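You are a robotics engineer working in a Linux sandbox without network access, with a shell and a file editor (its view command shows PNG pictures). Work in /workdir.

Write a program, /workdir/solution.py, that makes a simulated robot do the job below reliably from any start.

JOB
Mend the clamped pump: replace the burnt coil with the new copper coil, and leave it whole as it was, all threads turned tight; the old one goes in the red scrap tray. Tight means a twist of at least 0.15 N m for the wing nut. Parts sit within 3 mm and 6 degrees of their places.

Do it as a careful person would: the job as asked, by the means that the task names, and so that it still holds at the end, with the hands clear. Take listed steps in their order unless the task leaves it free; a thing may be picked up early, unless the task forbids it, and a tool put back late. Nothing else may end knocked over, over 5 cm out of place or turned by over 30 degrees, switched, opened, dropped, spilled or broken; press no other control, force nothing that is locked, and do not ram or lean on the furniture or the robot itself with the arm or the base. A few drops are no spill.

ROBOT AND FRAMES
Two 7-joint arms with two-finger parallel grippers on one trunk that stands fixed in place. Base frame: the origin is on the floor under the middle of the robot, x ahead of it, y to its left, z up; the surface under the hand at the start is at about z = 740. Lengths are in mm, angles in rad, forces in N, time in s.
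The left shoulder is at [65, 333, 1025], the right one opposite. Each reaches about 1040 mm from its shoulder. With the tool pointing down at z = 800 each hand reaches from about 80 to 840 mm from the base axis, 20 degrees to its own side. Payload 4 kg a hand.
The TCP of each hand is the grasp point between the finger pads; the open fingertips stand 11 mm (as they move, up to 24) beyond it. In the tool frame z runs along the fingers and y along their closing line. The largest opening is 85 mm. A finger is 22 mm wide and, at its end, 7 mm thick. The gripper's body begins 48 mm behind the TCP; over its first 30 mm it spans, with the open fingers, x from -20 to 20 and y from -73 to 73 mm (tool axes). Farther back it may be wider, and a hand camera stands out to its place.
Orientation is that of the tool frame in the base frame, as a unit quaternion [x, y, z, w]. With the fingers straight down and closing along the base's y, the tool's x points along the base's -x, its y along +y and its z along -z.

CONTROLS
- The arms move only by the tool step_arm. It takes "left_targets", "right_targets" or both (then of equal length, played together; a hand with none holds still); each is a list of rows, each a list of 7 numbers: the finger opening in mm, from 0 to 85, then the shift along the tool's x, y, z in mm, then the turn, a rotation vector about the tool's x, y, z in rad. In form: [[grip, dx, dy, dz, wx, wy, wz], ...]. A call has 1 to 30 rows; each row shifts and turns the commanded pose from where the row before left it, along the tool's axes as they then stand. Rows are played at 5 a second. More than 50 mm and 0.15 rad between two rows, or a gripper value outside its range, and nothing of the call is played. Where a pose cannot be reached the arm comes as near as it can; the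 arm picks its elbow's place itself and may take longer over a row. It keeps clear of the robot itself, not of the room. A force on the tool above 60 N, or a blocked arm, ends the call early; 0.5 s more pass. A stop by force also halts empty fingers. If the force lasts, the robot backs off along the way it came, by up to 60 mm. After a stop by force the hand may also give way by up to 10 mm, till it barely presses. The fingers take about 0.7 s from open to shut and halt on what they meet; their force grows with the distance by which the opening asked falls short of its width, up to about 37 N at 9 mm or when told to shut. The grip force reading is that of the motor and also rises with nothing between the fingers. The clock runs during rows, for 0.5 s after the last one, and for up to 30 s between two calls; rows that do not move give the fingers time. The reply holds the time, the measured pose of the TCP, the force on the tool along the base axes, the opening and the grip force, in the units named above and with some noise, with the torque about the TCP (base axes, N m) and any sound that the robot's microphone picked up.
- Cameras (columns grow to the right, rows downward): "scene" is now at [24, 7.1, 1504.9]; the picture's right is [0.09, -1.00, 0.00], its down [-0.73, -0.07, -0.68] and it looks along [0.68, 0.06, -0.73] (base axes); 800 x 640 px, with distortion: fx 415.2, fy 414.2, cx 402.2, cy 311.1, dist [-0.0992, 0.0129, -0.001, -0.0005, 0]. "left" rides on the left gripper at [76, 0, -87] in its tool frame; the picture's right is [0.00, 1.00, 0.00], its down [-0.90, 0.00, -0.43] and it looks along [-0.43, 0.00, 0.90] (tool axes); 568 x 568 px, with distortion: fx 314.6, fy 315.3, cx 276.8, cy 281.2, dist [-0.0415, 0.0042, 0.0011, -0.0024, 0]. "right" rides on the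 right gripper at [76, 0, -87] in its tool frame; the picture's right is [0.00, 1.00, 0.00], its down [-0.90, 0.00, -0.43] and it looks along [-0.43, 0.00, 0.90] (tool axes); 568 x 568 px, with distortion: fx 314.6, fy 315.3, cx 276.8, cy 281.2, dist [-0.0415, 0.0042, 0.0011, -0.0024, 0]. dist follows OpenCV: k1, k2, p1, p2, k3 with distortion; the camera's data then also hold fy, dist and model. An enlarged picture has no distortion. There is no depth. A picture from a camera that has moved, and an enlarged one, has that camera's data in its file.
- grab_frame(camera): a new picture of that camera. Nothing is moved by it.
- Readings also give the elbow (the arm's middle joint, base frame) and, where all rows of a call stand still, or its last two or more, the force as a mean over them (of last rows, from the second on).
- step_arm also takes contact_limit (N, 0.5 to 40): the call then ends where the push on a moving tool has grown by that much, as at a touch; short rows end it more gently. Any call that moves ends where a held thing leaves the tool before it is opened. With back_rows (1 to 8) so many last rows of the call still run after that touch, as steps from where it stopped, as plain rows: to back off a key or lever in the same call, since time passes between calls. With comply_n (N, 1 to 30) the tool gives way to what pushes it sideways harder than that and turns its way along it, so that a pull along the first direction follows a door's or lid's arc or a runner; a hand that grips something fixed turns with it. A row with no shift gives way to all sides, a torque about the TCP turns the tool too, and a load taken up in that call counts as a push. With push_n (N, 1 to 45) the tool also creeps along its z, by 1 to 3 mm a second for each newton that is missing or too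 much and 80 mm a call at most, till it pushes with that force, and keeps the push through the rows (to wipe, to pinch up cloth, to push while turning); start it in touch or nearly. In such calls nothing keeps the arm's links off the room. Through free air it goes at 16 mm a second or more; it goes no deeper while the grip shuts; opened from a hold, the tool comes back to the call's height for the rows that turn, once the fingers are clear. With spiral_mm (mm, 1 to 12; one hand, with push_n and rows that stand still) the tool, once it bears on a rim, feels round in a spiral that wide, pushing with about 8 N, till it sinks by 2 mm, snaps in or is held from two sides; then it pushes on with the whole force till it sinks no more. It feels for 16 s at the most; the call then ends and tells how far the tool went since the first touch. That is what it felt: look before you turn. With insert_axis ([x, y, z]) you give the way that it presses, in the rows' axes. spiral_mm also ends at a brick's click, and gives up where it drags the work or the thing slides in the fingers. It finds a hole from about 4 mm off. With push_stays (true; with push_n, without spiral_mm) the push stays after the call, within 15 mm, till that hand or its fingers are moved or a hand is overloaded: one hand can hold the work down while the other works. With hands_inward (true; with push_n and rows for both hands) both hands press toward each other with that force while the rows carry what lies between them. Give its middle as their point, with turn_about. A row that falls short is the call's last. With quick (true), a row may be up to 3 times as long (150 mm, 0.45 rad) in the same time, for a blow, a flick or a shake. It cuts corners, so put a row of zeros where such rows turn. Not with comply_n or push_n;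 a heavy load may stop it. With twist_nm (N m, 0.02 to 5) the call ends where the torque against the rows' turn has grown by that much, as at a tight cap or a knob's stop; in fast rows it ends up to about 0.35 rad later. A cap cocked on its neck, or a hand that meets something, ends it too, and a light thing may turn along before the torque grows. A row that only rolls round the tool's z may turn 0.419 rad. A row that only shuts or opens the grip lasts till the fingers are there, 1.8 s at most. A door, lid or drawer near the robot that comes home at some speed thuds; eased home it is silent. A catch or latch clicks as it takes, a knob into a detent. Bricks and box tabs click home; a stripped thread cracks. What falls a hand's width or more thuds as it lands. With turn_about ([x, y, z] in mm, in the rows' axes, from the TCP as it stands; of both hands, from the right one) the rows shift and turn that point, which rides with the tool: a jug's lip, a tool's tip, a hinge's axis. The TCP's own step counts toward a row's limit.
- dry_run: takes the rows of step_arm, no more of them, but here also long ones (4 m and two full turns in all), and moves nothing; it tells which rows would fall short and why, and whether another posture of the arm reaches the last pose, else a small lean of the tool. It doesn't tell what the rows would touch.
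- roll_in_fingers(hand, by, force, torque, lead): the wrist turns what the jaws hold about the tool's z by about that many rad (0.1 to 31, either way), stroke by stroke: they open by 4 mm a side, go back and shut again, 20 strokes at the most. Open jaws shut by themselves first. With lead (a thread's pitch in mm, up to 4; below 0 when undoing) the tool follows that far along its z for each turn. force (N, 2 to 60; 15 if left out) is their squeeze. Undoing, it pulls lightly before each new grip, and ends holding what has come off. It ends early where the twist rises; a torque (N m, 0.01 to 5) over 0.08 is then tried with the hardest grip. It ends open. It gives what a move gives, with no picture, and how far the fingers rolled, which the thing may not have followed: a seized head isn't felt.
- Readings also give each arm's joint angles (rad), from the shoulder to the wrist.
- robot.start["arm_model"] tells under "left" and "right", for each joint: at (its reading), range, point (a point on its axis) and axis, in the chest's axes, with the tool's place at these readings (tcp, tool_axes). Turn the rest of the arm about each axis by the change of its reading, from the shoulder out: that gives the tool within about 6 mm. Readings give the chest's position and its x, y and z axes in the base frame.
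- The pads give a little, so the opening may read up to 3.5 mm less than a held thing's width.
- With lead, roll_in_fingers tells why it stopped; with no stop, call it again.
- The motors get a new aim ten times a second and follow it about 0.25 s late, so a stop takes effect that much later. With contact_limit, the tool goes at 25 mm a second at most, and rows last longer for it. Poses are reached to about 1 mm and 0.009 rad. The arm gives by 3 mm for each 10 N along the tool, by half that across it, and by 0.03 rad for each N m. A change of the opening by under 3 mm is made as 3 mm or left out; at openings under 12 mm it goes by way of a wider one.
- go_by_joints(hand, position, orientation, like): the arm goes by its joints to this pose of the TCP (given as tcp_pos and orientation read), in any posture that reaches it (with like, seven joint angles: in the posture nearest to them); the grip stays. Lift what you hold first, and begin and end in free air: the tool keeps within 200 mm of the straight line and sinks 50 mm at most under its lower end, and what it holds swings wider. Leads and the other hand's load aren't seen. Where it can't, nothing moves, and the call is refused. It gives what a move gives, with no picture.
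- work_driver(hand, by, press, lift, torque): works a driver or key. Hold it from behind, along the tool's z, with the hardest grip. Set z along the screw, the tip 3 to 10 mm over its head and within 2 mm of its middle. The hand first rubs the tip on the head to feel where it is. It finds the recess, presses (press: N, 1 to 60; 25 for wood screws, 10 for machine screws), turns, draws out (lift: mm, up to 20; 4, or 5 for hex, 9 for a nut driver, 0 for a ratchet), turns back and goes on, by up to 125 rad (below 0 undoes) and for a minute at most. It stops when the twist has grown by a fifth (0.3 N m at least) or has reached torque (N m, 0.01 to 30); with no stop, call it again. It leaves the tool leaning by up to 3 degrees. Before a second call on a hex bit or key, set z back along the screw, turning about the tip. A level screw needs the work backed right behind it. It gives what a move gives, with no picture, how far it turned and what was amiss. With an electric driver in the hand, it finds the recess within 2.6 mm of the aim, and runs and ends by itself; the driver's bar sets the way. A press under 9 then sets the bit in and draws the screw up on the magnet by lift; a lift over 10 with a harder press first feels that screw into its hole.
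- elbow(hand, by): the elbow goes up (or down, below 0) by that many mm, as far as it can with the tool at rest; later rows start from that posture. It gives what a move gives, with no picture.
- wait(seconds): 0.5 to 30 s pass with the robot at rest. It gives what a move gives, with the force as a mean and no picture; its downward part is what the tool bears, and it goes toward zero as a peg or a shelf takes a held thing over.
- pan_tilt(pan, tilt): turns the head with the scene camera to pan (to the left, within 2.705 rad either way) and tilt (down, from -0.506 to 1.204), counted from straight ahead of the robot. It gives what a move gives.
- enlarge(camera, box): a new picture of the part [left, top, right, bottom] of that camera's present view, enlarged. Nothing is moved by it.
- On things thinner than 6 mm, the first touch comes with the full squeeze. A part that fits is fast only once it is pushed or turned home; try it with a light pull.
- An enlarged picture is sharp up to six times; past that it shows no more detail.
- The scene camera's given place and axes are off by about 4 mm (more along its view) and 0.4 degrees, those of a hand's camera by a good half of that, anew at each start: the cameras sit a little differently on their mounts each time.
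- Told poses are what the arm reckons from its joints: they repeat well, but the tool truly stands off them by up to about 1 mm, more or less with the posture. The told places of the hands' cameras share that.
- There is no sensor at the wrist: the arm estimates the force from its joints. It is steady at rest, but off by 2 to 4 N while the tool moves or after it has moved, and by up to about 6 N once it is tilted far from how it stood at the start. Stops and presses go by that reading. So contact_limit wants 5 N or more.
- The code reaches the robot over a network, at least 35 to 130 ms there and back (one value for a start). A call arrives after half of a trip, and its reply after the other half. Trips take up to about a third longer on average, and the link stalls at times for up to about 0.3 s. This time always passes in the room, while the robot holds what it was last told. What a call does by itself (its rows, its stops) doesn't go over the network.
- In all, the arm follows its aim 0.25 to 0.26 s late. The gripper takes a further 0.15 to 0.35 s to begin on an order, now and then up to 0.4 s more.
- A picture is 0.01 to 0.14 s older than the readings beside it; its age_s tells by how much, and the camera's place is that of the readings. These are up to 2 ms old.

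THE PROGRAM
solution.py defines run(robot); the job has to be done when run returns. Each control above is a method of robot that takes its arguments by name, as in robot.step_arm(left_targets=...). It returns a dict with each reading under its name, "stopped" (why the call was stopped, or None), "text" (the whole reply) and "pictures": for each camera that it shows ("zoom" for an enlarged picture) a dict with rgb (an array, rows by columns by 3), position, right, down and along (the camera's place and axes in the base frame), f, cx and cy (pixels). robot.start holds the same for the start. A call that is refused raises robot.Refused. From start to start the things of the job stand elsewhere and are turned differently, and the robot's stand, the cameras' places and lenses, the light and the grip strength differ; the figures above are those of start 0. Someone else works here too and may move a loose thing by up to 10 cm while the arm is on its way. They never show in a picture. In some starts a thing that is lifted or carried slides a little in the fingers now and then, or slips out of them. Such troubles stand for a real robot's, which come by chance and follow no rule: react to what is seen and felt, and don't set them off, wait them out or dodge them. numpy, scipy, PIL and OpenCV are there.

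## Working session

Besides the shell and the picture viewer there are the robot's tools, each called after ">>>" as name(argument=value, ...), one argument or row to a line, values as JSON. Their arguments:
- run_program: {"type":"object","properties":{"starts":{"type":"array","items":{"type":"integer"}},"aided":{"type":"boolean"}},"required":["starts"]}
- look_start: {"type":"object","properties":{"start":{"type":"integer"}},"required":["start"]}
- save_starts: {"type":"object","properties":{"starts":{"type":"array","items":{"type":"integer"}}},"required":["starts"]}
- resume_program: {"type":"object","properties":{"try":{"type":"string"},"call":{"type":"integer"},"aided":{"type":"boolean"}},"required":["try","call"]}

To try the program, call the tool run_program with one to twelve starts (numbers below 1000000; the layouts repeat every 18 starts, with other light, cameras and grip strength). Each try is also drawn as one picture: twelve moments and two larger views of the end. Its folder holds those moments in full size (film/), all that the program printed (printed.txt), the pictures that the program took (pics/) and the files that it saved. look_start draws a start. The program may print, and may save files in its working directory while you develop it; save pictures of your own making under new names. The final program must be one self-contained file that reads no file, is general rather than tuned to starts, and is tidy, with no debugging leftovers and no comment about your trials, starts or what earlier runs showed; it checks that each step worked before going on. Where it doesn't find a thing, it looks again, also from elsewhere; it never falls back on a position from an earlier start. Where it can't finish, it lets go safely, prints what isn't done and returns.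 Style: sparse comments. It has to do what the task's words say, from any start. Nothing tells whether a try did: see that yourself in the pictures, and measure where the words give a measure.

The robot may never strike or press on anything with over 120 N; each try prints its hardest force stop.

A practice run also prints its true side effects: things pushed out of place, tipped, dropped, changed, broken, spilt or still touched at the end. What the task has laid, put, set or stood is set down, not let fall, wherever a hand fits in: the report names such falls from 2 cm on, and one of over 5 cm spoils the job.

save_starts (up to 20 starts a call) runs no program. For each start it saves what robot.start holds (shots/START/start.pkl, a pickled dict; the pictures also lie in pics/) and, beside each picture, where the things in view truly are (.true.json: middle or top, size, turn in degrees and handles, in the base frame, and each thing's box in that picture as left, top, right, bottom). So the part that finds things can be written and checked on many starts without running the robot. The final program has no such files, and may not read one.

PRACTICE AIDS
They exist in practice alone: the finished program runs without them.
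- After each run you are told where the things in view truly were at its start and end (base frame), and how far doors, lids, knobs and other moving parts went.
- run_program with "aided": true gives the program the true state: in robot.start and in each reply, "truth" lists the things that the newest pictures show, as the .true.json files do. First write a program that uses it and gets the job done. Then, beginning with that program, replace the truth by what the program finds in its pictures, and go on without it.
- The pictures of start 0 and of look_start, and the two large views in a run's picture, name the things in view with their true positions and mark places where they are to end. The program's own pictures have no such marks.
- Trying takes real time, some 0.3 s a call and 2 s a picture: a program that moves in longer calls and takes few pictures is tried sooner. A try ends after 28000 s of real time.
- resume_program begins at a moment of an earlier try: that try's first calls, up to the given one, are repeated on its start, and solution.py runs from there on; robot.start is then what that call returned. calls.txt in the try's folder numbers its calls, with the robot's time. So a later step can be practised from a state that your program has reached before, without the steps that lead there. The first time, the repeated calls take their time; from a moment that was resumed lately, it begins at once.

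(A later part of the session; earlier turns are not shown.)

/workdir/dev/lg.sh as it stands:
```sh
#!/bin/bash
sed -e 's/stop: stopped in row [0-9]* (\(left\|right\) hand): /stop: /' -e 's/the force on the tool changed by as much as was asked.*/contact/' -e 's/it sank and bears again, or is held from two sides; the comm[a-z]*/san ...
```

```bash
cd /workdir; for s in 0 2 5 7 8 12 16 11; do echo "== $s"; dev/lg.sh 023 start$s | grep 'MOVED\|DROP\|make_room\|Trying\|Stopped\|search .*->\|Error\|Traceback\|deliver .* seat' | grep -v 'slipped out' | sed -e 's/^ *\([0-9]*\) [0-9.]* /\1 /' | cut -c1-140 | head -48; done > /tmp/s.txt; head -120 /tmp/s.txt
```

```text
== 0
271 DROP terminal bridge from [ -0.5 1. 156.2] rest [-0.3 1.9 67.5] foot 62 tilt 0 went 1
276 search terminal bridge -> seat [668.6 199.8 802.2] y0.2 l0.8 TRUE [668.0, 201.0] foot 802.0 y0.0 t0
316 deliver new coil seat
331 DROP new coil from [ -6.4 -44.5 157. ] rest [-179.3 8.6 17.5] foot 0 tilt 90 went 181
339 search new coil -> bench [482.1 223.7 755.2] y18.2 l90.0 TRUE [489.0, 207.0] foot 740.0 y6.0 t90
383 deliver terminal bridge seat
405 deliver rotor housing seat
419 TRUE MOVED volute cover [-1. -1. 0. 0.7] since 418
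420 DROP rotor housing from [-14.6 18.8 156.3] rest [-191.4 8.7 21.5] foot -26 tilt 57 went 177
430 search rotor housing -> bench [461.4 201.3 750.6] y0.7 l57.3 TRUE [477.0, 207.0] foot 714.0 y7.0 t57
Trying again: the rotor housing has shifted in the fingers.
Trying again: the rotor housing has shifted in the fingers.
Trying again: the rotor housing has shifted in the fingers.
Trying again: the rotor housing has shifted in the fingers.
Trying again: the rotor housing has shifted in the fingers.
Trying again: the rotor housing has shifted in the fingers.
Trying again: the rotor housing has shifted in the fingers.
Trying again: the rotor housing has shifted in the fingers.
Trying again: the rotor housing has shifted in the fingers.
Trying again: the rotor housing has shifted in the fingers.
Trying again: the rotor housing has shifted in the fingers.
Trying again: the rotor housing has shifted in the fingers.
Trying again: the rotor housing has shifted in the fingers.
Trying again: the rotor housing has shifted in the fingers.
Trying again: the rotor housing has shifted in the fingers.
Trying again: the rotor housing has shifted in the fingers.
Trying again: the rotor housing has shifted in the fingers.
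Trying again: the rotor housing has shifted in the fingers.
Stopped: the rotor housing could not be brought to its place. Not done: fit the rotor housing; check the seal ring; fit the cover; fit the r
== 2
205 DROP left wing nut from [ -0.2 52.2 165.2] rest [ 0.1 52. 133. ] foot 124 tilt 0 went 0
212 search left wing nut -> pump [667.8 154.2 862.1] y80.7 l13.6 TRUE [668.0, 153.0] foot 864.0 y81.0 t0
Trying again: the left hand met something on its way.
228 search left wing nut -> pump [667.7 154.5 863.2] y-106.5 l1.5 TRUE [668.0, 153.0] foot 864.0 y73.0 t0
283 DROP rotor housing from [ -0.3 -0. 121.9] rest [ 0.4 -0.8 93. ] foot 73 tilt 0 went 1
288 search rotor housing -> seat [667. 100.9 812.5] y0.0 l0.5 TRUE [668.0, 100.0] foot 813.0 y0.0 t0
320 DROP terminal bridge from [ -1.1 -0.3 155.1] rest [-89.7 34.4 4. ] foot 0 tilt 180 went 95
328 search terminal bridge -> bench [577. 135.6 740. ] y17.3 l0.0 TRUE [578.0, 135.0] foot 740.0 y17.0 t180
344 DROP burnt coil from [ 0.4 -21.2 66.9] rest [ 1.4 -21.8 43. ] foot 24 tilt 0 went 1
350 search burnt coil -> seat [668.1 79.3 764.8] y-0.3 l0.5 TRUE [669.0, 79.0] foot 764.0 y0.0 t0
Trying again: the left hand met something on its way.
399 deliver new coil seat
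412 DROP new coil from [-40.9 -37.5 156.9] rest [-139.8 -55.1 19. ] foot 0 tilt 90 went 100
420 search new coil -> bench [525.4 27.7 758. ] y87.7 l89.9 TRUE [528.0, 46.0] foot 740.0 y85.0 t90
460 deliver terminal bridge seat
511 deliver rotor housing seat
534 deliver cover seat
546 DROP cover from [-46.6 6.3 155.6] rest [-284.7 52.8 23. ] foot 0 tilt 0 went 229
554 search cover -> bench [396.2 152.1 740. ] y-9.4 l0.0 TRUE [383.0, 154.0] foot 740.0 y-9.0 t0
573 deliver right wing nut seat
585 DROP right wing nut from [-22.8 -91.5 188.3] rest [ -11.3 -212.2 6. ] foot -5 tilt 90 went 121
597 search right wing nut -> bench [ 660.5 -103.2 744.8] y-15.7 l89.7 TRUE [656.0, -111.0] foot 735.0 y57.0 t90
626 search right wing nut -> bench [ 505.8 -140.2 743.9] y20.6 l90.7 TRUE [507.0, -150.0] foot 735.0 y92.0 t90
652 search right wing nut -> bench [ 511.7 -135.6 743.8] y-0.2 l90.3 TRUE [509.0, -145.0] foot 735.0 y71.0 t90
672 search right wing nut -> bench [ 511.4 -136. 744. ] y-2.3 l90.3 TRUE [508.0, -146.0] foot 735.0 y69.0 t90
695 search right wing nut -> bench [ 509.9 -134.9 744.6] y45.2 l90.2 TRUE [515.0, -144.0] foot 735.0 y117.0 t90
723 search right wing nut -> bench [ 509.2 -134.4 746.2] y-47.7 l89.3 TRUE [501.0, -139.0] foot 735.0 y23.0 t90
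752 search right wing nut -> bench [ 510.4 -133.9 744.9] y5.0 l93.5 TRUE [509.0, -144.0] foot 735.0 y75.0 t90
779 search right wing nut -> bench [ 509.2 -132.9 744.7] y17.1 l90.5 TRUE [510.0, -143.0] foot 735.0 y87.0 t90
808 search right wing nut -> bench [ 509.9 -134.2 744.2] y1.3 l92.7 TRUE [508.0, -144.0] foot 735.0 y72.0 t90
Trying again: the fingers missed the right wing nut.
833 search right wing nut -> bench [ 531.4 -139.4 745.9] y-33.4 l95.3 TRUE [527.0, -148.0] foot 735.0 y240.0 t90
Trying again: the left hand fell short of its aim.
Trying again: the fingers missed the right wing nut.
868 search right wing nut -> bench [ 527.6 -147.5 750.8] y-15.2 l120.9 TRUE [526.0, -156.0] foot 735.0 y164.0 t120
897 search right wing nut -> bench [ 506.1 -137.7 749.6] y-46.5 l118.0 TRUE [500.0, -144.0] foot 735.0 y133.0 t120
935 DROP right wing nut from [-23.8 -80.1 187.4] rest [-24. -80.1 19. ] foot 10 tilt 0 went 0
946 search right wing nut -> bench [644. 22. 749.5] y-142.8 l0.0 TRUE [644.0, 21.0] foot 750.0 y217.0 t0
Stopped: the right wing nut could not be brought to its place. Not done: fit the right wing nut; fit the left wing nut.
== 5
313 DROP burnt coil from [-0.1 22.2 72.8] rest [ 0.4 21.8 43.1] foot 24 tilt 0 went 1
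319 search burnt coil -> seat [618.3 -70. 764.7] y-179.5 l0.8 TRUE [618.0, -71.0] foot 764.0 y0.0 t0
339 deliver new coil seat
350 TRUE MOVED copper coil [0. 0. 0. 2.] since 349
350 TRUE MOVED burnt coil [-17. 1. 0. 4.7] since 349
351 DROP new coil from [ 12.6 1.3 157.2] rest [69.7 10.3 25.1] foot 0 tilt 111 went 58
429 search new coil -> bench [455.6 -34.6 758.9] y175.7 l92.2 TRUE [549.0, -60.0] foot 740.0 y177.0 t111
504 search new coil -> bench [464.5 -32.9 756.7] y86.4 l90.6 TRUE [549.0, -60.0] foot 740.0 y177.0 t111
Stopped: the new coil is nowhere to be seen. Not done: fit the new coil; fit the terminal bridge; fit the rotor housing; check the seal ring
== 7
327 deliver new coil seat
348 DROP new coil from [ 1.3 -21.5 156.2] rest [ 0.3 -20.7 43.4] foot 24 tilt 0 went 1
353 search new coil -> seat [617.5 29.2 763.6] y0.7 l0.5 TRUE [618.0, 29.0] foot 764.0 y1.0 t0
353 deliver terminal bridge seat
367 DROP terminal bridge from [ -0.9 0.7 155.8] rest [ 0.2 0.5 67.4] foot 62 tilt 0 went 1
372 search terminal bridge -> seat [617.7 49.5 802.2] y-0.9 l1.5 TRUE [618.0, 50.0] foot 802.0 y-1.0 t0
372 deliver rotor housing seat
386 DROP rotor housing from [ -0.4 0.2 156.7] rest [ 0.2 -0.7 93.4] foot 73 tilt 0 went 1
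391 search rotor housing -> pump [619.6 50.5 810.5] y0.3 l1.7 TRUE [618.0, 49.0] foot 813.0 y0.0 t0
Trying again: the rotor housing has shifted in the fingers.
434 deliver cover seat
446 DROP cover from [-16.2 16.4 155.8] rest [-243.8 -5.3 23.4] foot 0 tilt 0 went 215
454 search cover -> bench [386. 49.9 738.8] y20.0 l0.5 TRUE [374.0, 45.0] foot 740.0 y20.0 t0
475 deliver right wing nut seat
491 DROP right wing nut from [ 0.1 -53.9 178.3] rest [-168. 69.1 6.4] foot -5 tilt 90 went 208
500 search right wing nut -> bench [ 523.9 -113.6 745. ] y78.8 l88.8 TRUE [535.0, -118.0] foot 735.0 y151.0 t90
525 search right wing nut -> bench [457. -59.7 743.8] y1.6 l90.0 TRUE [457.0, -69.0] foot 735.0 y73.0 t90
550 search right wing nut -> bench [465.4 -61.2 743.7] y-3.6 l89.9 TRUE [464.0, -70.0] foot 735.0 y68.0 t90
Trying again: the fingers missed the right wing nut.
Trying again: the fingers missed the right wing nut.
626 DROP right wing nut from [-10.2 -57.6 187.7] rest [-169.7 68.4 6.4] foot -5 tilt 90 went 203
636 search right wing nut -> bench [448.7 109.2 746.3] y-146.2 l91.2 TRUE [448.0, 119.0] foot 735.0 y103.0 t90
682 deliver left wing nut seat
722 search left wing nut -> bench [502. 0.9 744. ] y21.6 l45.7 TRUE [511.0, 3.0] foot 733.0 y17.0 t44
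763 DROP left wing nut from [-25.6 51.4 188.1] rest [-94.1 115.3 6.4] foot -5 tilt 90 went 94
772 search left wing nut -> bench [530.7 161.2 744.7] y-135.6 l90.3 TRUE [525.0, 166.0] foot 735.0 y153.0 t90
798 search left wing nut -> bench [453.8 103.9 743.1] y4.7 l89.6 TRUE [459.0, 95.0] foot 735.0 y-71.0 t90
825 search left wing nut -> bench [450.6 99.7 743.7] y42.0 l90.1 TRUE [461.0, 95.0] foot 735.0 y-29.0 t90
854 search left wing nut -> bench [450. 100.9 745.1] y1.3 l96.3 TRUE [455.0, 92.0] foot 735.0 y-71.0 t90
Trying again: the fingers missed the left wing nut.
911 DROP left wing nut from [-11.2 53.4 187.7] rest [-79.2 101.1 6.4] foot -5 tilt 90 went 83
921 search left wing nut -> bench [542.4 143.7 745.7] y39.6 l95.9 TRUE [540.0, 152.0] foot 735.0 y118.0 t90
Trying again: the fingers missed the left wing nut.
967 search left wing nut -> bench [454.4 103. 745.4] y-3.0 l90.1 TRUE [459.0, 111.0] foot 735.0 y71.0 t90
992 search left wing nut -> bench [451.6 101.4 742.9] y-0.6 l89.5 TRUE [455.0, 111.0] foot 735.0 y74.0 t90
1019 search left wing nut -> bench [451.4 102. 742.2] y-16.7 l90.1 TRUE [455.0, 112.0] foot 735.0 y70.0 t90
== 8
118 search right wing nut -> bench [452.4 149.8 740.3] y45.1 l0.0 TRUE [451.0, 150.0] foot 740.0 y225.0 t0
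214 DROP left wing nut from [-25.3 56.6 188.2] rest [-24.8 56.1 32.7] foot 24 tilt 0 went 1
```

```bash
cd /workdir && tail -n +120 /tmp/s.txt
```

```text
214 DROP left wing nut from [-25.3 56.6 188.2] rest [-24.8 56.1 32.7] foot 24 tilt 0 went 1
225 search left wing nut -> bench [452.9 149.7 740.3] y-134.9 l0.0 TRUE [451.0, 150.0] foot 740.0 y225.0 t0
Trying again: the left hand met something on its way.
278 search terminal bridge -> bench [ 515.9 -127.4 740.3] y70.9 l0.0 TRUE [515.0, -128.0] foot 740.0 y71.0 t0
300 deliver new coil seat
320 deliver terminal bridge seat
333 DROP terminal bridge from [-17.6 -47.3 157.6] rest [-119.8 -43.9 3.7] foot 0 tilt 180 went 102
341 search terminal bridge -> bench [500.6 106.2 740.2] y32.2 l0.0 TRUE [499.0, 106.0] foot 740.0 y212.0 t180
366 deliver rotor housing seat
381 DROP rotor housing from [-46.5 -12. 157.1] rest [-92. -23. 27.7] foot -16 tilt 130 went 47
398 search rotor housing -> bench [542.3 130.4 780.9] y0.4 l130.2 TRUE [527.0, 127.0] foot 724.0 y21.0 t130
438 search rotor housing -> bench [346.6 32.6 766.3] y-0.4 l89.2 TRUE [327.0, 27.0] foot 724.0 y13.0 t90
Trying again: the fingers missed the rotor housing.
Trying again: the fingers missed the rotor housing.
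514 search rotor housing -> bench [336.7 8.6 751.3] y-87.8 l57.9 TRUE [340.0, 25.0] foot 710.0 y263.0 t56
Trying again: the rotor housing has shifted in the fingers.
Trying again: the rotor housing has shifted in the fingers.
Trying again: the rotor housing has shifted in the fingers.
Trying again: the rotor housing has shifted in the fingers.
Trying again: the rotor housing has shifted in the fingers.
Trying again: the rotor housing has shifted in the fingers.
Trying again: the rotor housing has shifted in the fingers.
Trying again: the rotor housing has shifted in the fingers.
Trying again: the rotor housing has shifted in the fingers.
Trying again: the rotor housing has shifted in the fingers.
Trying again: the rotor housing has shifted in the fingers.
Trying again: the rotor housing has shifted in the fingers.
Trying again: the rotor housing has shifted in the fingers.
Trying again: the rotor housing has shifted in the fingers.
Stopped: the rotor housing could not be brought to its place. Not done: fit the rotor housing; check the seal ring; fit the cover; fit the r
== 12
294 DROP terminal bridge from [-23.8 2.7 156.4] rest [-104.6 -11. 4.1] foot 0 tilt 180 went 82
302 search terminal bridge -> bench [562.5 -11.4 739.9] y-31.7 l0.0 TRUE [563.0, -11.0] foot 740.0 y-32.0 t180
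328 deliver new coil seat
339 TRUE MOVED terminal bridge [-64. -9. 0. 12.7] since 338
339 TRUE MOVED volute cover [-2. -1. 0. 2.7] since 338
340 DROP new coil from [-19.2 -12.2 158.2] rest [-91.5 30.2 19.1] foot 0 tilt 90 went 84
348 search new coil -> bench [590.6 42.3 758.7] y-142.8 l90.0 TRUE [576.0, 31.0] foot 740.0 y217.0 t90
369 search new coil -> bench [415.9 44.3 758.6] y-0.9 l90.3 TRUE [397.0, 44.0] foot 740.0 y0.0 t90
411 deliver terminal bridge seat
420 search terminal bridge -> bench [498.4 -19.9 740. ] y-12.7 l0.0 TRUE [499.0, -20.0] foot 740.0 y-13.0 t180
442 deliver rotor housing seat
454 DROP rotor housing from [-15.8 15.9 158.5] rest [-130.5 -3.9 21.1] foot -26 tilt 57 went 116
545 search rotor housing -> bench [553.2 -1.1 748.8] y18.5 l56.7 TRUE [537.0, -3.0] foot 714.0 y12.0 t57
Trying again: the fingers missed the rotor housing.
Trying again: the fingers missed the rotor housing.
Trying again: the rotor housing has shifted in the fingers.
Trying again: the rotor housing has shifted in the fingers.
Trying again: the rotor housing has shifted in the fingers.
Trying again: the rotor housing has shifted in the fingers.
Trying again: the rotor housing has shifted in the fingers.
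Trying again: the rotor housing has shifted in the fingers.
Trying again: the rotor housing has shifted in the fingers.
Trying again: the rotor housing has shifted in the fingers.
Trying again: the rotor housing has shifted in the fingers.
Trying again: the rotor housing has shifted in the fingers.
Trying again: the rotor housing has shifted in the fingers.
Trying again: the rotor housing has shifted in the fingers.
Trying again: the rotor housing has shifted in the fingers.
Trying again: the rotor housing has shifted in the fingers.
Trying again: the rotor housing has shifted in the fingers.
Trying again: the rotor housing has shifted in the fingers.
Stopped: the rotor housing could not be brought to its place. Not done: fit the rotor housing; check the seal ring; fit the cover; fit the r
== 16
117 DROP right wing nut from [-13.6 -56.6 188.1] rest [-248.1 -99.5 4.6] foot -5 tilt 90 went 238
147 search right wing nut -> bench [464.1 140.4 747.2] y-2.4 l90.1 TRUE [469.0, 150.0] foot 735.0 y70.0 t90
262 DROP cover from [-44.9 57.4 157.3] rest [-51.3 133.3 26.6] foot -5 tilt 7 went 76
267 search cover -> bench [678.7 376.3 746.4] y161.1 l7.5 TRUE [666.0, 383.0] foot 735.0 y-19.0 t7
282 DROP rotor housing from [-18.5 14.4 156.9] rest [-165.2 -21.3 19.6] foot -26 tilt 57 went 151
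290 search rotor housing -> bench [539.9 215.4 752.3] y35.2 l58.2 TRUE [552.0, 229.0] foot 714.0 y42.0 t57
332 deliver new coil seat
360 deliver terminal bridge seat
375 DROP terminal bridge from [ 0.1 -0.7 156. ] rest [ 0.8 0.2 65.6] foot 62 tilt 0 went 1
380 search terminal bridge -> seat [716.6 250.3 803.6] y0.3 l1.0 TRUE [718.0, 250.0] foot 802.0 y0.0 t0
380 deliver rotor housing seat
Trying again: the rotor housing has shifted in the fingers.
Trying again: the rotor housing has shifted in the fingers.
Trying again: the rotor housing has shifted in the fingers.
Trying again: the rotor housing has shifted in the fingers.
Trying again: the rotor housing has shifted in the fingers.
Trying again: the rotor housing has shifted in the fingers.
Trying again: the rotor housing has shifted in the fingers.
Trying again: the rotor housing has shifted in the fingers.
Trying again: the rotor housing has shifted in the fingers.
Trying again: the rotor housing has shifted in the fingers.
Trying again: the rotor housing has shifted in the fingers.
632 deliver cover seat
656 deliver right wing nut seat
684 search right wing nut -> bench [555.1 142.9 746.2] y-12.1 l90.5 TRUE [559.0, 151.0] foot 735.0 y73.0 t90
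722 DROP right wing nut from [-44.2 -66.2 187.7] rest [-174.3 -247.5 7.6] foot 0 tilt 180 went 223
736 search right wing nut -> bench [542.1 0.8 758.7] y-27.8 l176.5 TRUE [543.0, 2.0] foot 740.0 y52.0 t180
757 search right wing nut -> bench [536.5 110.5 746.3] y-170.0 l90.1 TRUE [537.0, 102.0] foot 735.0 y262.0 t90
785 search right wing nut -> bench [554.6 144.6 746.2] y-89.5 l89.9 TRUE [565.0, 142.0] foot 735.0 y-18.0 t90
Trying again: the fingers missed the right wing nut.
812 search right wing nut -> bench [572.8 147.6 745.7] y-134.1 l91.3 TRUE [579.0, 139.0] foot 735.0 y-63.0 t90
834 search right wing nut -> bench [563.6 149.5 746.6] y-14.0 l89.1 TRUE [568.0, 158.0] foot 735.0 y72.0 t90
837 TRUE MOVED rotor housing [3. 0. 0. 0.] since 836
837 TRUE MOVED volute cover [-7. -1. 1. 0.7] since 836
840 TRUE MOVED volute cover [ 2. 1. 0. -0.7] since 839
Trying again: the left hand met something on its way.
841 TRUE MOVED volute cover [ 7. 1. -1. 0.] since 840
Trying again: the fingers missed the right wing nut.
866 search right wing nut -> bench [558.8 139.5 741.3] y41.9 l0.0 TRUE [560.0, 140.0] foot 740.0 y42.0 t0
887 deliver left wing nut seat
898 DROP left wing nut from [-14.2 52.3 187.9] rest [-195.5 77.3 4.6] foot -5 tilt 90 went 183
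908 search left wing nut -> bench [526.9 319.3 747.8] y63.0 l90.5 TRUE [522.0, 327.0] foot 735.0 y130.0 t90
937 search left wing nut -> bench [547.2 301.7 746.9] y-5.0 l91.8 TRUE [552.0, 310.0] foot 735.0 y68.0 t90
958 search left wing nut -> bench [529.4 305.6 747.3] y-37.8 l92.0 TRUE [533.0, 315.0] foot 735.0 y252.0 t90
987 search left wing nut -> bench [547.7 302.8 746.2] y1.1 l89.4 TRUE [546.0, 311.0] foot 735.0 y-71.0 t90
1016 search left wing nut -> bench [547.5 313.3 752.9] y47.4 l122.7 TRUE [543.0, 319.0] foot 735.0 y225.0 t120
Trying again: the fingers missed the left wing nut.
1036 search left wing nut -> bench [569.2 325.7 749.6] y91.1 l115.9 TRUE [578.0, 325.0] foot 735.0 y88.0 t120
== 11
220 DROP left wing nut from [-30.5 58. 188. ] rest [-238.3 42.5 5.5] foot -5 tilt 90 went 208
236 search left wing nut -> bench [386.9 186.2 746.8] y-147.7 l89.9 TRUE [380.0, 192.0] foot 735.0 y141.0 t90
254 DROP cover from [-61.3 75.7 157.1] rest [-106.2 101.6 40.5] foot -21 tilt 90 went 40
259 search cover -> bench [516.5 273.1 769.5] y43.7 l90.3 TRUE [512.0, 251.0] foot 719.0 y248.0 t90
319 deliver new coil seat
331 DROP new coil from [-26.7 -78.6 156.2] rest [-118.2 -46.8 16.5] foot 0 tilt 90 went 97
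336 search new coil -> bench [480.8 101.1 756.9] y93.8 l90.1 TRUE [500.0, 103.0] foot 740.0 y-86.0 t90
378 deliver terminal bridge seat
393 DROP terminal bridge from [-33.2 34.7 155.8] rest [-173.3 12.3 3.5] foot 0 tilt 180 went 142
401 search terminal bridge -> bench [444.5 161.9 740.5] y-2.2 l0.0 TRUE [445.0, 162.0] foot 740.0 y-2.0 t180
421 deliver rotor housing seat
433 DROP rotor housing from [ 1.4 -0.8 155.9] rest [-1. 0.2 92.5] foot 73 tilt 0 went 3
438 search rotor housing -> seat [617.4 149.5 813.4] y0.1 l0.3 TRUE [617.0, 150.0] foot 813.0 y0.0 t0
440 deliver cover seat
Trying again: the left hand met something on its way.
489 deliver right wing nut seat
504 DROP right wing nut from [ 0.3 -53.4 188. ] rest [ 0.1 -53. 132.5] foot 124 tilt 0 went 0
509 search right wing nut -> pump [619.4 97.8 859.5] y74.2 l5.5 TRUE [618.0, 97.0] foot 864.0 y75.0 t0
532 deliver left wing nut seat
556 search left wing nut -> bench [457.7 230.3 744.7] y3.8 l90.7 TRUE [461.0, 222.0] foot 735.0 y-72.0 t90
Trying again: the fingers missed the left wing nut.
599 search left wing nut -> bench [455.3 231. 744.5] y8.1 l90.3 TRUE [459.0, 223.0] foot 735.0 y-68.0 t90
Trying again: the fingers missed the left wing nut.
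623 search left wing nut -> bench [456.3 230.3 748.7] y37.6 l117.0 TRUE [461.0, 225.0] foot 735.0 y219.0 t120
Trying again: the fingers missed the left wing nut.
650 search left wing nut -> bench [456.4 236. 743.7] y-65.1 l89.9 TRUE [450.0, 231.0] foot 735.0 y219.0 t90
Trying again: the fingers missed the left wing nut.
678 search left wing nut -> bench [442. 253.9 745.6] y-18.1 l89.6 TRUE [437.0, 247.0] foot 735.0 y54.0 t90
706 search left wing nut -> bench [454.2 229.3 743.8] y-1.4 l90.0 TRUE [453.0, 221.0] foot 735.0 y72.0 t90
724 search left wing nut -> bench [454.7 228.7 744.6] y1.8 l89.4 TRUE [453.0, 220.0] foot 735.0 y74.0 t90
772 search left wing nut -> bench [451.4 229.9 743.7] y1.0 l89.7 TRUE [450.0, 222.0] foot 735.0 y73.0 t90
805 search left wing nut -> bench [450.3 230. 744. ] y1.8 l89.7 TRUE [448.0, 222.0] foot 735.0 y74.0 t90
823 search left wing nut -> bench [455.3 229.1 744.5] y0.5 l89.5 TRUE [453.0, 221.0] foot 735.0 y72.0 t90
856 search left wing nut -> bench [452.6 229.7 744.5] y0.5 l89.2 TRUE [451.0, 222.0] foot 735.0 y72.0 t90
898 DROP left wing nut from [ 0.5 53.4 178.6] rest [147.1 144.8 6.2] foot -5 tilt 90 went 173
909 search left wing nut -> bench [567.6 82.6 766.3] y83.2 l172.5 TRUE [563.0, 77.0] foot 738.0 y103.0 t142
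996 search left wing nut -> bench [757. 295.3 746.5] y71.5 l89.9 TRUE [766.0, 296.0] foot 735.0 y179.0 t90
1006 TRUE MOVED pump leaflet [ 7. -2. 0. -1.3] since 1005
Trying again: the left hand met something on its way.
1007 TRUE MOVED pump leaflet [3. 0. 0. 0.] since 1006
1018 TRUE MOVED pump leaflet [ 1. -1. 0. -0.7] since 1017
1020 TRUE MOVED pump leaflet [ 2. -1. 0. 0.] since 1019
1039 search left wing nut -> bench [454.6 228.5 744.4] y9.1 l90.4 TRUE [458.0, 221.0] foot 735.0 y113.0 t90
Stopped: the left wing nut could not be brought to its place. Not done: fit the left wing nut.
```

```bash
cd /workdir && for s in 2 7 16 11; do echo "== $s"; dev/lg.sh 023 start$s | awk '/DROP.*nut/ {p=1} p' | grep 'plan .*nut\|shut_on.*nut\|lower\|search .*nut.*->\|missed\|SLIDE\|look left.*nut\|DROP.*nut' | grep -v 'look.*True.*t0' | sed -e 's/^ *\([0-9]*\) [0-9.]* /\1 /' -e 's/\(left\|right\) wing //' -e 's/ j \[[^]]*\]//' -e 's/left //' | cut -c1-120 | head -64; done | head -150
```

```text
== 2
205 DROP nut from [ -0.2 52.2 165.2] rest [ 0.1 52. 133. ] foot 124 tilt 0 went 0
212 search nut -> pump [667.8 154.2 862.1] y80.7 l13.6 TRUE [668.0, 153.0] foot 864.0 y81.0 t0
212 plan nut -> 2 128 w3.2 flaw 0.0 low 0 slant -14 roll 0 -> lean 0
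219 shut_on nut -> 3.2 [668.2 152.4 900.3] TRUE [668.0, 153.0] foot 864.0 y81.0 t0
228 search nut -> pump [667.7 154.5 863.2] y-106.5 l1.5 TRUE [668.0, 153.0] foot 864.0 y73.0 t0
228 plan nut -> 2 128 w3.2 flaw 0.0 low 0 slant -2 roll 0 -> lean 0
235 shut_on nut -> 3.2 [668.6 154.6 899.5] TRUE [668.0, 153.0] foot 864.0 y73.0 t0
243 lower 5 -> gap -0.2 off [-0.5 0.4] TRUE [508.0, 205.0] foot 740.0 y180.0 t0
264 lower 5 -> gap 0.7 off [0.4 1.1] TRUE [394.0, 138.0] foot 740.0 y0.0 t0
282 TRUE SLIDE rotor housing [-1. -1.2 47.9] tilt 0 foot 813.0
304 lower 5 -> gap 0.3 off [ 0.5 -0.8] TRUE [463.0, 311.0] foot 739.0 y0.0 t1
319 TRUE SLIDE terminal bridge [-35. 89.1 156.5] tilt 180 foot 740.0
343 TRUE SLIDE burnt coil [ 0.2 -0.8 42.8] tilt 0 foot 764.0
376 lower 5 -> gap 0.9 off [-0.4 0.5] TRUE [592.0, 287.0] foot 740.0 y-45.0 t1
396 lower 5 -> gap -0.2 off [0.6 0.1] TRUE [729.0, -120.0] foot 744.0 y-30.0 t0
411 TRUE SLIDE new coil [-27. -97.1 156.5] tilt 90 foot 740.0
437 lower 5 -> gap 0.0 off [ 0.3 -0.5] TRUE [405.0, -101.0] foot 740.0 y0.0 t0
456 lower 6 -> gap -0.7 off [0.3 0.5] TRUE [668.0, 79.0] foot 764.0 y180.0 t0
483 lower 5 -> gap 0.1 off [0.2 1.2] TRUE [628.0, 290.0] foot 740.0 y0.0 t180
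507 lower 6 -> gap 0.8 off [0.1 0.2] TRUE [668.0, 100.0] foot 802.0 y0.0 t180
527 lower 6 -> gap -0.2 off [0.3 0.2] TRUE [668.0, 100.0] foot 813.0 y0.0 t0
545 TRUE SLIDE cover [-47.6 223.4 156. ] tilt 0 foot 740.0
569 lower 6 -> gap 0.7 off [ 0.3 -0. ] TRUE [654.0, 100.0] foot 852.0 y0.0 t0
573 plan nut -> 2 8 w3.2 flaw 0.0 low 0 slant 0 roll -0 -> lean 0
580 shut_on nut -> 3.2 [ 564.8 -125.3 775.9] TRUE [565.0, -126.0] foot 740.0 y0.0 t1
584 TRUE SLIDE nut [-93.1 76. 191.1] tilt 90 foot 735.0
585 DROP nut from [-22.8 -91.5 188.3] rest [ -11.3 -212.2 6. ] foot -5 tilt 90 went 121
597 search nut -> bench [ 660.5 -103.2 744.8] y-15.7 l89.7 TRUE [656.0, -111.0] foot 735.0 y57.0 t90
597 plan nut -> 202 128 w27.1 flaw 11.7 low 1 slant -29 roll 0 -> lean 70
601 look nut -> True [ 661.9 -102.6 746.9] y-14.4 l91.2 TRUE [656.0, -111.0] foot 735.0 y57.0 t90
613 shut_on nut -> 27.5 [ 645.9 -115.7 765.7] TRUE [656.0, -111.0] foot 734.0 y49.0 t86
619 lower 5 -> gap -0.5 off [ 0. -0.6] TRUE [510.0, -145.0] foot 739.0 y3.0 t66
626 search nut -> bench [ 505.8 -140.2 743.9] y20.6 l90.7 TRUE [507.0, -150.0] foot 735.0 y92.0 t90
626 plan nut -> 200 128 w18.1 flaw 2.7 low 1 slant -0 roll 0 -> lean 91
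630 look nut -> True [ 504.7 -140.3 743.5] y20.7 l91.9 TRUE [507.0, -150.0] foot 735.0 y92.0 t90
639 shut_on nut -> 18.0 [ 505. -149.8 764.3] TRUE [507.0, -150.0] foot 735.0 y95.0 t91
645 lower 5 -> gap -0.4 off [ 0.7 -0.6] TRUE [509.0, -145.0] foot 735.0 y71.0 t90
652 search nut -> bench [ 511.7 -135.6 743.8] y-0.2 l90.3 TRUE [509.0, -145.0] foot 735.0 y71.0 t90
652 plan nut -> 202 128 w26.9 flaw 2.9 low 1 slant -0 roll 0 -> lean 90
656 look nut -> True [ 511.1 -135. 743.6] y-1.3 l90.3 TRUE [509.0, -145.0] foot 735.0 y71.0 t90
661 shut_on nut -> 27.5 [ 506.7 -145.5 764.1] TRUE [509.0, -146.0] foot 736.0 y69.0 t90
665 lower 5 -> gap -0.9 off [ 0.8 -0.3] TRUE [509.0, -146.0] foot 735.0 y69.0 t90
672 search nut -> bench [ 511.4 -136. 744. ] y-2.3 l90.3 TRUE [508.0, -146.0] foot 735.0 y69.0 t90
672 plan nut -> 200 128 w18.1 flaw 2.7 low 1 slant -0 roll -0 -> lean 90
676 look nut -> True [ 511.3 -136.2 747.7] y2.6 l92.3 TRUE [508.0, -146.0] foot 735.0 y69.0 t90
682 shut_on nut -> 18.0 [ 506.3 -148. 765.1] TRUE [508.0, -149.0] foot 735.0 y72.0 t90
688 lower 5 -> gap 0.3 off [ 0.8 -0.6] TRUE [515.0, -144.0] foot 736.0 y112.0 t89
695 search nut -> bench [ 509.9 -134.9 744.6] y45.2 l90.2 TRUE [515.0, -144.0] foot 735.0 y117.0 t90
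695 plan nut -> 194 128 w26.7 flaw 2.9 low 1 slant -0 roll 0 -> lean 90
699 look nut -> True [ 511.1 -135.3 745.3] y48.8 l89.2 TRUE [515.0, -144.0] foot 735.0 y117.0 t90
709 shut_on nut -> 28.0 [ 513.5 -147.1 764.9] TRUE [514.0, -144.0] foot 736.0 y113.0 t90
716 lower 5 -> gap 0.1 off [-0.4 0.5] TRUE [501.0, -139.0] foot 736.0 y28.0 t91
723 search nut -> bench [ 509.2 -134.4 746.2] y-47.7 l89.3 TRUE [501.0, -139.0] foot 735.0 y23.0 t90
723 plan nut -> 186 128 w26.7 flaw 3.2 low 1 slant 0 roll -0 -> lean 89
727 look nut -> True [ 508.6 -134.4 746.8] y-48.3 l89.6 TRUE [501.0, -139.0] foot 735.0 y23.0 t90
739 shut_on nut -> 27.5 [ 499.1 -139.8 763.7] TRUE [502.0, -138.0] foot 736.0 y25.0 t89
745 lower 5 -> gap -0.6 off [ 0.7 -0.3] TRUE [509.0, -143.0] foot 735.0 y74.0 t90
752 search nut -> bench [ 510.4 -133.9 744.9] y5.0 l93.5 TRUE [509.0, -144.0] foot 735.0 y75.0 t90
752 plan nut -> 188 128 w27.1 flaw 3.2 low 1 slant 14 roll 0 -> lean 83
756 look nut -> True [ 509.9 -135.5 736.7] y-2.9 l86.7 TRUE [509.0, -144.0] foot 735.0 y75.0 t90
766 shut_on nut -> 27.5 [ 508.2 -146.4 764.6] TRUE [509.0, -143.0] foot 736.0 y78.0 t90
772 lower 5 -> gap -2.7 off [-0. 0.3] TRUE [510.0, -143.0] foot 736.0 y71.0 t86
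779 search nut -> bench [ 509.2 -132.9 744.7] y17.1 l90.5 TRUE [510.0, -143.0] foot 735.0 y87.0 t90
779 plan nut -> 202 128 w18.1 flaw 2.7 low 1 slant 0 roll -0 -> lean 90
== 7
491 DROP nut from [ 0.1 -53.9 178.3] rest [-168. 69.1 6.4] foot -5 tilt 90 went 208
500 search nut -> bench [ 523.9 -113.6 745. ] y78.8 l88.8 TRUE [535.0, -118.0] foot 735.0 y151.0 t90
500 plan nut -> 196 128 w26.7 flaw 3.2 low 1 slant 0 roll 0 -> lean 89
504 look nut -> True [ 525.2 -111. 742.3] y78.5 l87.8 TRUE [535.0, -118.0] foot 735.0 y151.0 t90
512 shut_on nut -> 28.1 [ 535.7 -114.9 763.1] TRUE [535.0, -118.0] foot 735.0 y153.0 t90
518 lower 5 -> gap -0.5 off [0. 0.4] TRUE [457.0, -69.0] foot 735.0 y76.0 t91
525 search nut -> bench [457. -59.7 743.8] y1.6 l90.0 TRUE [457.0, -69.0] foot 735.0 y73.0 t90
525 plan nut -> 202 128 w18.0 flaw 2.7 low 1 slant -0 roll 0 -> lean 90
529 look nut -> True [455.1 -59.2 742.1] y0.1 l90.3 TRUE [457.0, -69.0] foot 735.0 y73.0 t90
539 shut_on nut -> 17.6 [452. -68.6 763.6] TRUE [457.0, -69.0] foot 735.0 y73.0 t91
543 lower 5 -> gap -0.4 off [-0.2 -0.6] TRUE [464.0, -70.0] foot 735.0 y69.0 t91
550 search nut -> bench [465.4 -61.2 743.7] y-3.6 l89.9 TRUE [464.0, -70.0] foot 735.0 y68.0 t90
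550 plan nut -> 204 128 w26.8 flaw 3.2 low 1 slant 0 roll -0 -> lean 90
554 look nut -> True [465.7 -59.2 742.1] y-4.8 l89.9 TRUE [464.0, -70.0] foot 735.0 y68.0 t90
Trying again: the fingers missed the nut.
568 plan nut -> 220 128 w29.1 flaw 11.2 low 1 slant -29 roll -0 -> lean 17
573 look nut -> True [466.5 -68.6 746.4] y-37.2 l104.9 TRUE [460.0, -79.0] foot 735.0 y136.0 t120
Trying again: the fingers missed the nut.
585 plan nut -> 348 128 w30.2 flaw 2.5 low 1 slant -14 roll -2 -> lean 25
591 look nut -> True [463.8 -76.3 747.5] y-69.1 l118.1 TRUE [455.0, -81.0] foot 735.0 y111.0 t120
601 shut_on nut -> 30.8 [446.8 -82.9 765.1] TRUE [455.0, -80.0] foot 736.0 y109.0 t118
607 lower 5 -> gap -1.3 off [-0.3 -1. ] TRUE [467.0, -57.0] foot 742.0 y136.0 t25
610 plan nut -> 2 8 w3.2 flaw 0.0 low 0 slant -0 roll -0 -> lean 0
621 shut_on nut -> 3.1 [462.6 -57. 775. ] TRUE [465.0, -58.0] foot 740.0 y135.0 t1
625 TRUE SLIDE nut [-43.7 -86.5 186.3] tilt 44 foot 733.0
626 DROP nut from [-10.2 -57.6 187.7] rest [-169.7 68.4 6.4] foot -5 tilt 90 went 203
636 search nut -> bench [448.7 109.2 746.3] y-146.2 l91.2 TRUE [448.0, 119.0] foot 735.0 y103.0 t90
636 plan nut -> 204 128 w28.9 flaw 11.8 low 1 slant 29 roll 5 -> lean 28
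640 look nut -> True [449.1 110.5 739.7] y-154.4 l90.1 TRUE [448.0, 119.0] foot 735.0 y103.0 t90
649 shut_on nut -> 30.0 [443.7 124.4 766.3] TRUE [447.0, 118.0] foot 736.0 y109.0 t90
655 lower 5 -> gap 1.1 off [0.4 0.2] TRUE [463.0, -61.0] foot 739.0 y184.0 t28
658 plan nut -> 2 8 w3.2 flaw 0.0 low 0 slant -0 roll 0 -> lean 0
666 shut_on nut -> 3.1 [460.6 -55.5 775.3] TRUE [463.0, -55.0] foot 740.0 y182.0 t1
677 lower 5 -> gap 4.1 off [-1.1 0. ] TRUE [618.0, 0.0] foot 868.0 y246.0 t0
682 plan nut -> 2 8 w3.2 flaw 0.0 low 0 slant -0 roll 0 -> lean 0
685 look nut -> False [450.3 102. 739.6] y0.0 l0.0 TRUE [511.0, 3.0] foot 733.0 y17.0 t44
722 search nut -> bench [502. 0.9 744. ] y21.6 l45.7 TRUE [511.0, 3.0] foot 733.0 y17.0 t44
722 plan nut -> 426 128 w13.4 flaw 1.9 low 1 slant 14 roll 14 -> lean 0
726 look nut -> True [505.3 2.5 741.5] y22.1 l44.6 TRUE [511.0, 3.0] foot 733.0 y17.0 t44
738 shut_on nut -> 13.7 [517.5 -0.5 768.6] TRUE [511.0, 3.0] foot 733.0 y18.0 t44
744 lower 5 -> gap -0.2 off [-0.3 -0.7] TRUE [452.0, 101.0] foot 740.0 y46.0 t0
747 plan nut -> 2 8 w3.2 flaw 0.0 low 0 slant -0 roll -0 -> lean 0
758 shut_on nut -> 3.1 [452.5 101. 775.5] TRUE [452.0, 101.0] foot 740.0 y46.0 t2
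762 TRUE SLIDE nut [-53.7 94.2 64.7] tilt 0 foot 863.0
763 DROP nut from [-25.6 51.4 188.1] rest [-94.1 115.3 6.4] foot -5 tilt 90 went 94
772 search nut -> bench [530.7 161.2 744.7] y-135.6 l90.3 TRUE [525.0, 166.0] foot 735.0 y153.0 t90
772 plan nut -> 196 128 w18.1 flaw 2.7 low 1 slant 0 roll -0 -> lean 90
776 look nut -> True [533.8 161.8 745.8] y-143.1 l94.2 TRUE [525.0, 166.0] foot 735.0 y153.0 t90
785 shut_on nut -> 18.0 [523.6 164.5 766.4] TRUE [525.0, 165.0] foot 735.0 y141.0 t93
791 lower 5 -> gap 2.6 off [ 0.4 -0.1] TRUE [458.0, 95.0] foot 737.0 y-67.0 t89
798 search nut -> bench [453.8 103.9 743.1] y4.7 l89.6 TRUE [459.0, 95.0] foot 735.0 y-71.0 t90
798 plan nut -> 340 128 w18.1 flaw 3.0 low 1 slant -0 roll -0 -> lean 90
802 look nut -> True [458.4 103.2 742.7] y0.6 l91.5 TRUE [459.0, 95.0] foot 735.0 y-71.0 t90
812 shut_on nut -> 18.0 [464.2 90.4 765.1] TRUE [459.0, 90.0] foot 735.0 y-78.0 t92
818 lower 5 -> gap 0.6 off [ 0. -0.] TRUE [459.0, 95.0] foot 736.0 y-30.0 t91
825 search nut -> bench [450.6 99.7 743.7] y42.0 l90.1 TRUE [461.0, 95.0] foot 735.0 y-29.0 t90
825 plan nut -> 194 128 w26.8 flaw 2.9 low 1 slant -0 roll -0 -> lean 90
829 look nut -> True [452. 101.7 743.7] y42.6 l90.9 TRUE [461.0, 95.0] foot 735.0 y-29.0 t90
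841 shut_on nut -> 28.1 [463. 96.6 763.5] TRUE [461.0, 95.0] foot 735.0 y-29.0 t90
847 lower 5 -> gap -0.3 off [-0.6 -1. ] TRUE [454.0, 92.0] foot 735.0 y-71.0 t90
854 search nut -> bench [450. 100.9 745.1] y1.3 l96.3 TRUE [455.0, 92.0] foot 735.0 y-71.0 t90
854 plan nut -> 188 128 w26.5 flaw 3.3 low 1 slant 0 roll 0 -> lean 96
858 look nut -> True [448.9 97.8 744.1] y2.5 l90.2 TRUE [455.0, 92.0] foot 735.0 y-71.0 t90
Trying again: the fingers missed the nut.
== 16
117 DROP nut from [-13.6 -56.6 188.1] rest [-248.1 -99.5 4.6] foot -5 tilt 90 went 238
147 search nut -> bench [464.1 140.4 747.2] y-2.4 l90.1 TRUE [469.0, 150.0] foot 735.0 y70.0 t90
147 plan nut -> 2 128 w3.2 flaw 0.0 low 0 slant 0 roll 0 -> lean 0
155 shut_on nut -> 3.2 [716.3 302.7 894.9] TRUE [718.0, 303.0] foot 858.0 y0.0 t0
163 shut_on nut -> 3.2 [717.9 301.8 895.5] TRUE [718.0, 303.0] foot 858.0 y96.0 t0
168 shut_on nut -> 3.2 [717.9 302.1 895.3] TRUE [718.0, 303.0] foot 859.0 y-85.0 t0
174 shut_on nut -> 3.2 [718. 302.5 895.3] TRUE [718.0, 303.0] foot 859.0 y96.0 t0
179 shut_on nut -> 3.2 [717.8 302.6 896. ] TRUE [718.0, 303.0] foot 860.0 y-85.0 t0
184 shut_on nut -> 3.2 [718.2 302.3 897.5] TRUE [718.0, 303.0] foot 860.0 y95.0 t0
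189 shut_on nut -> 3.2 [717.9 301.9 897.6] TRUE [718.0, 303.0] foot 861.0 y-84.0 t0
199 shut_on nut -> 3.2 [717.9 303.2 898.3] TRUE [718.0, 303.0] foot 861.0 y96.0 t0
208 shut_on nut -> 3.2 [718.2 303.1 899. ] TRUE [718.0, 303.0] foot 862.0 y-85.0 t0
215 shut_on nut -> 3.2 [718.1 302.5 899.3] TRUE [718.0, 303.0] foot 862.0 y95.0 t0
222 shut_on nut -> 3.2 [717.8 302.8 899.3] TRUE [718.0, 303.0] foot 863.0 y-85.0 t0
229 shut_on nut -> 3.2 [718.2 303.2 901.1] TRUE [718.0, 303.0] foot 863.0 y95.0 t0
236 shut_on nut -> 3.2 [717.8 303.1 901.2] TRUE [718.0, 303.0] foot 864.0 y-85.0 t0
244 lower 5 -> gap 0.3 off [0.3 0.5] TRUE [548.0, 303.0] foot 740.0 y0.0 t0
261 TRUE SLIDE cover [-76.2 -7.1 151.8] tilt 7 foot 735.0
281 TRUE SLIDE rotor housing [ 35.4 147.4 154.1] tilt 57 foot 714.0
```

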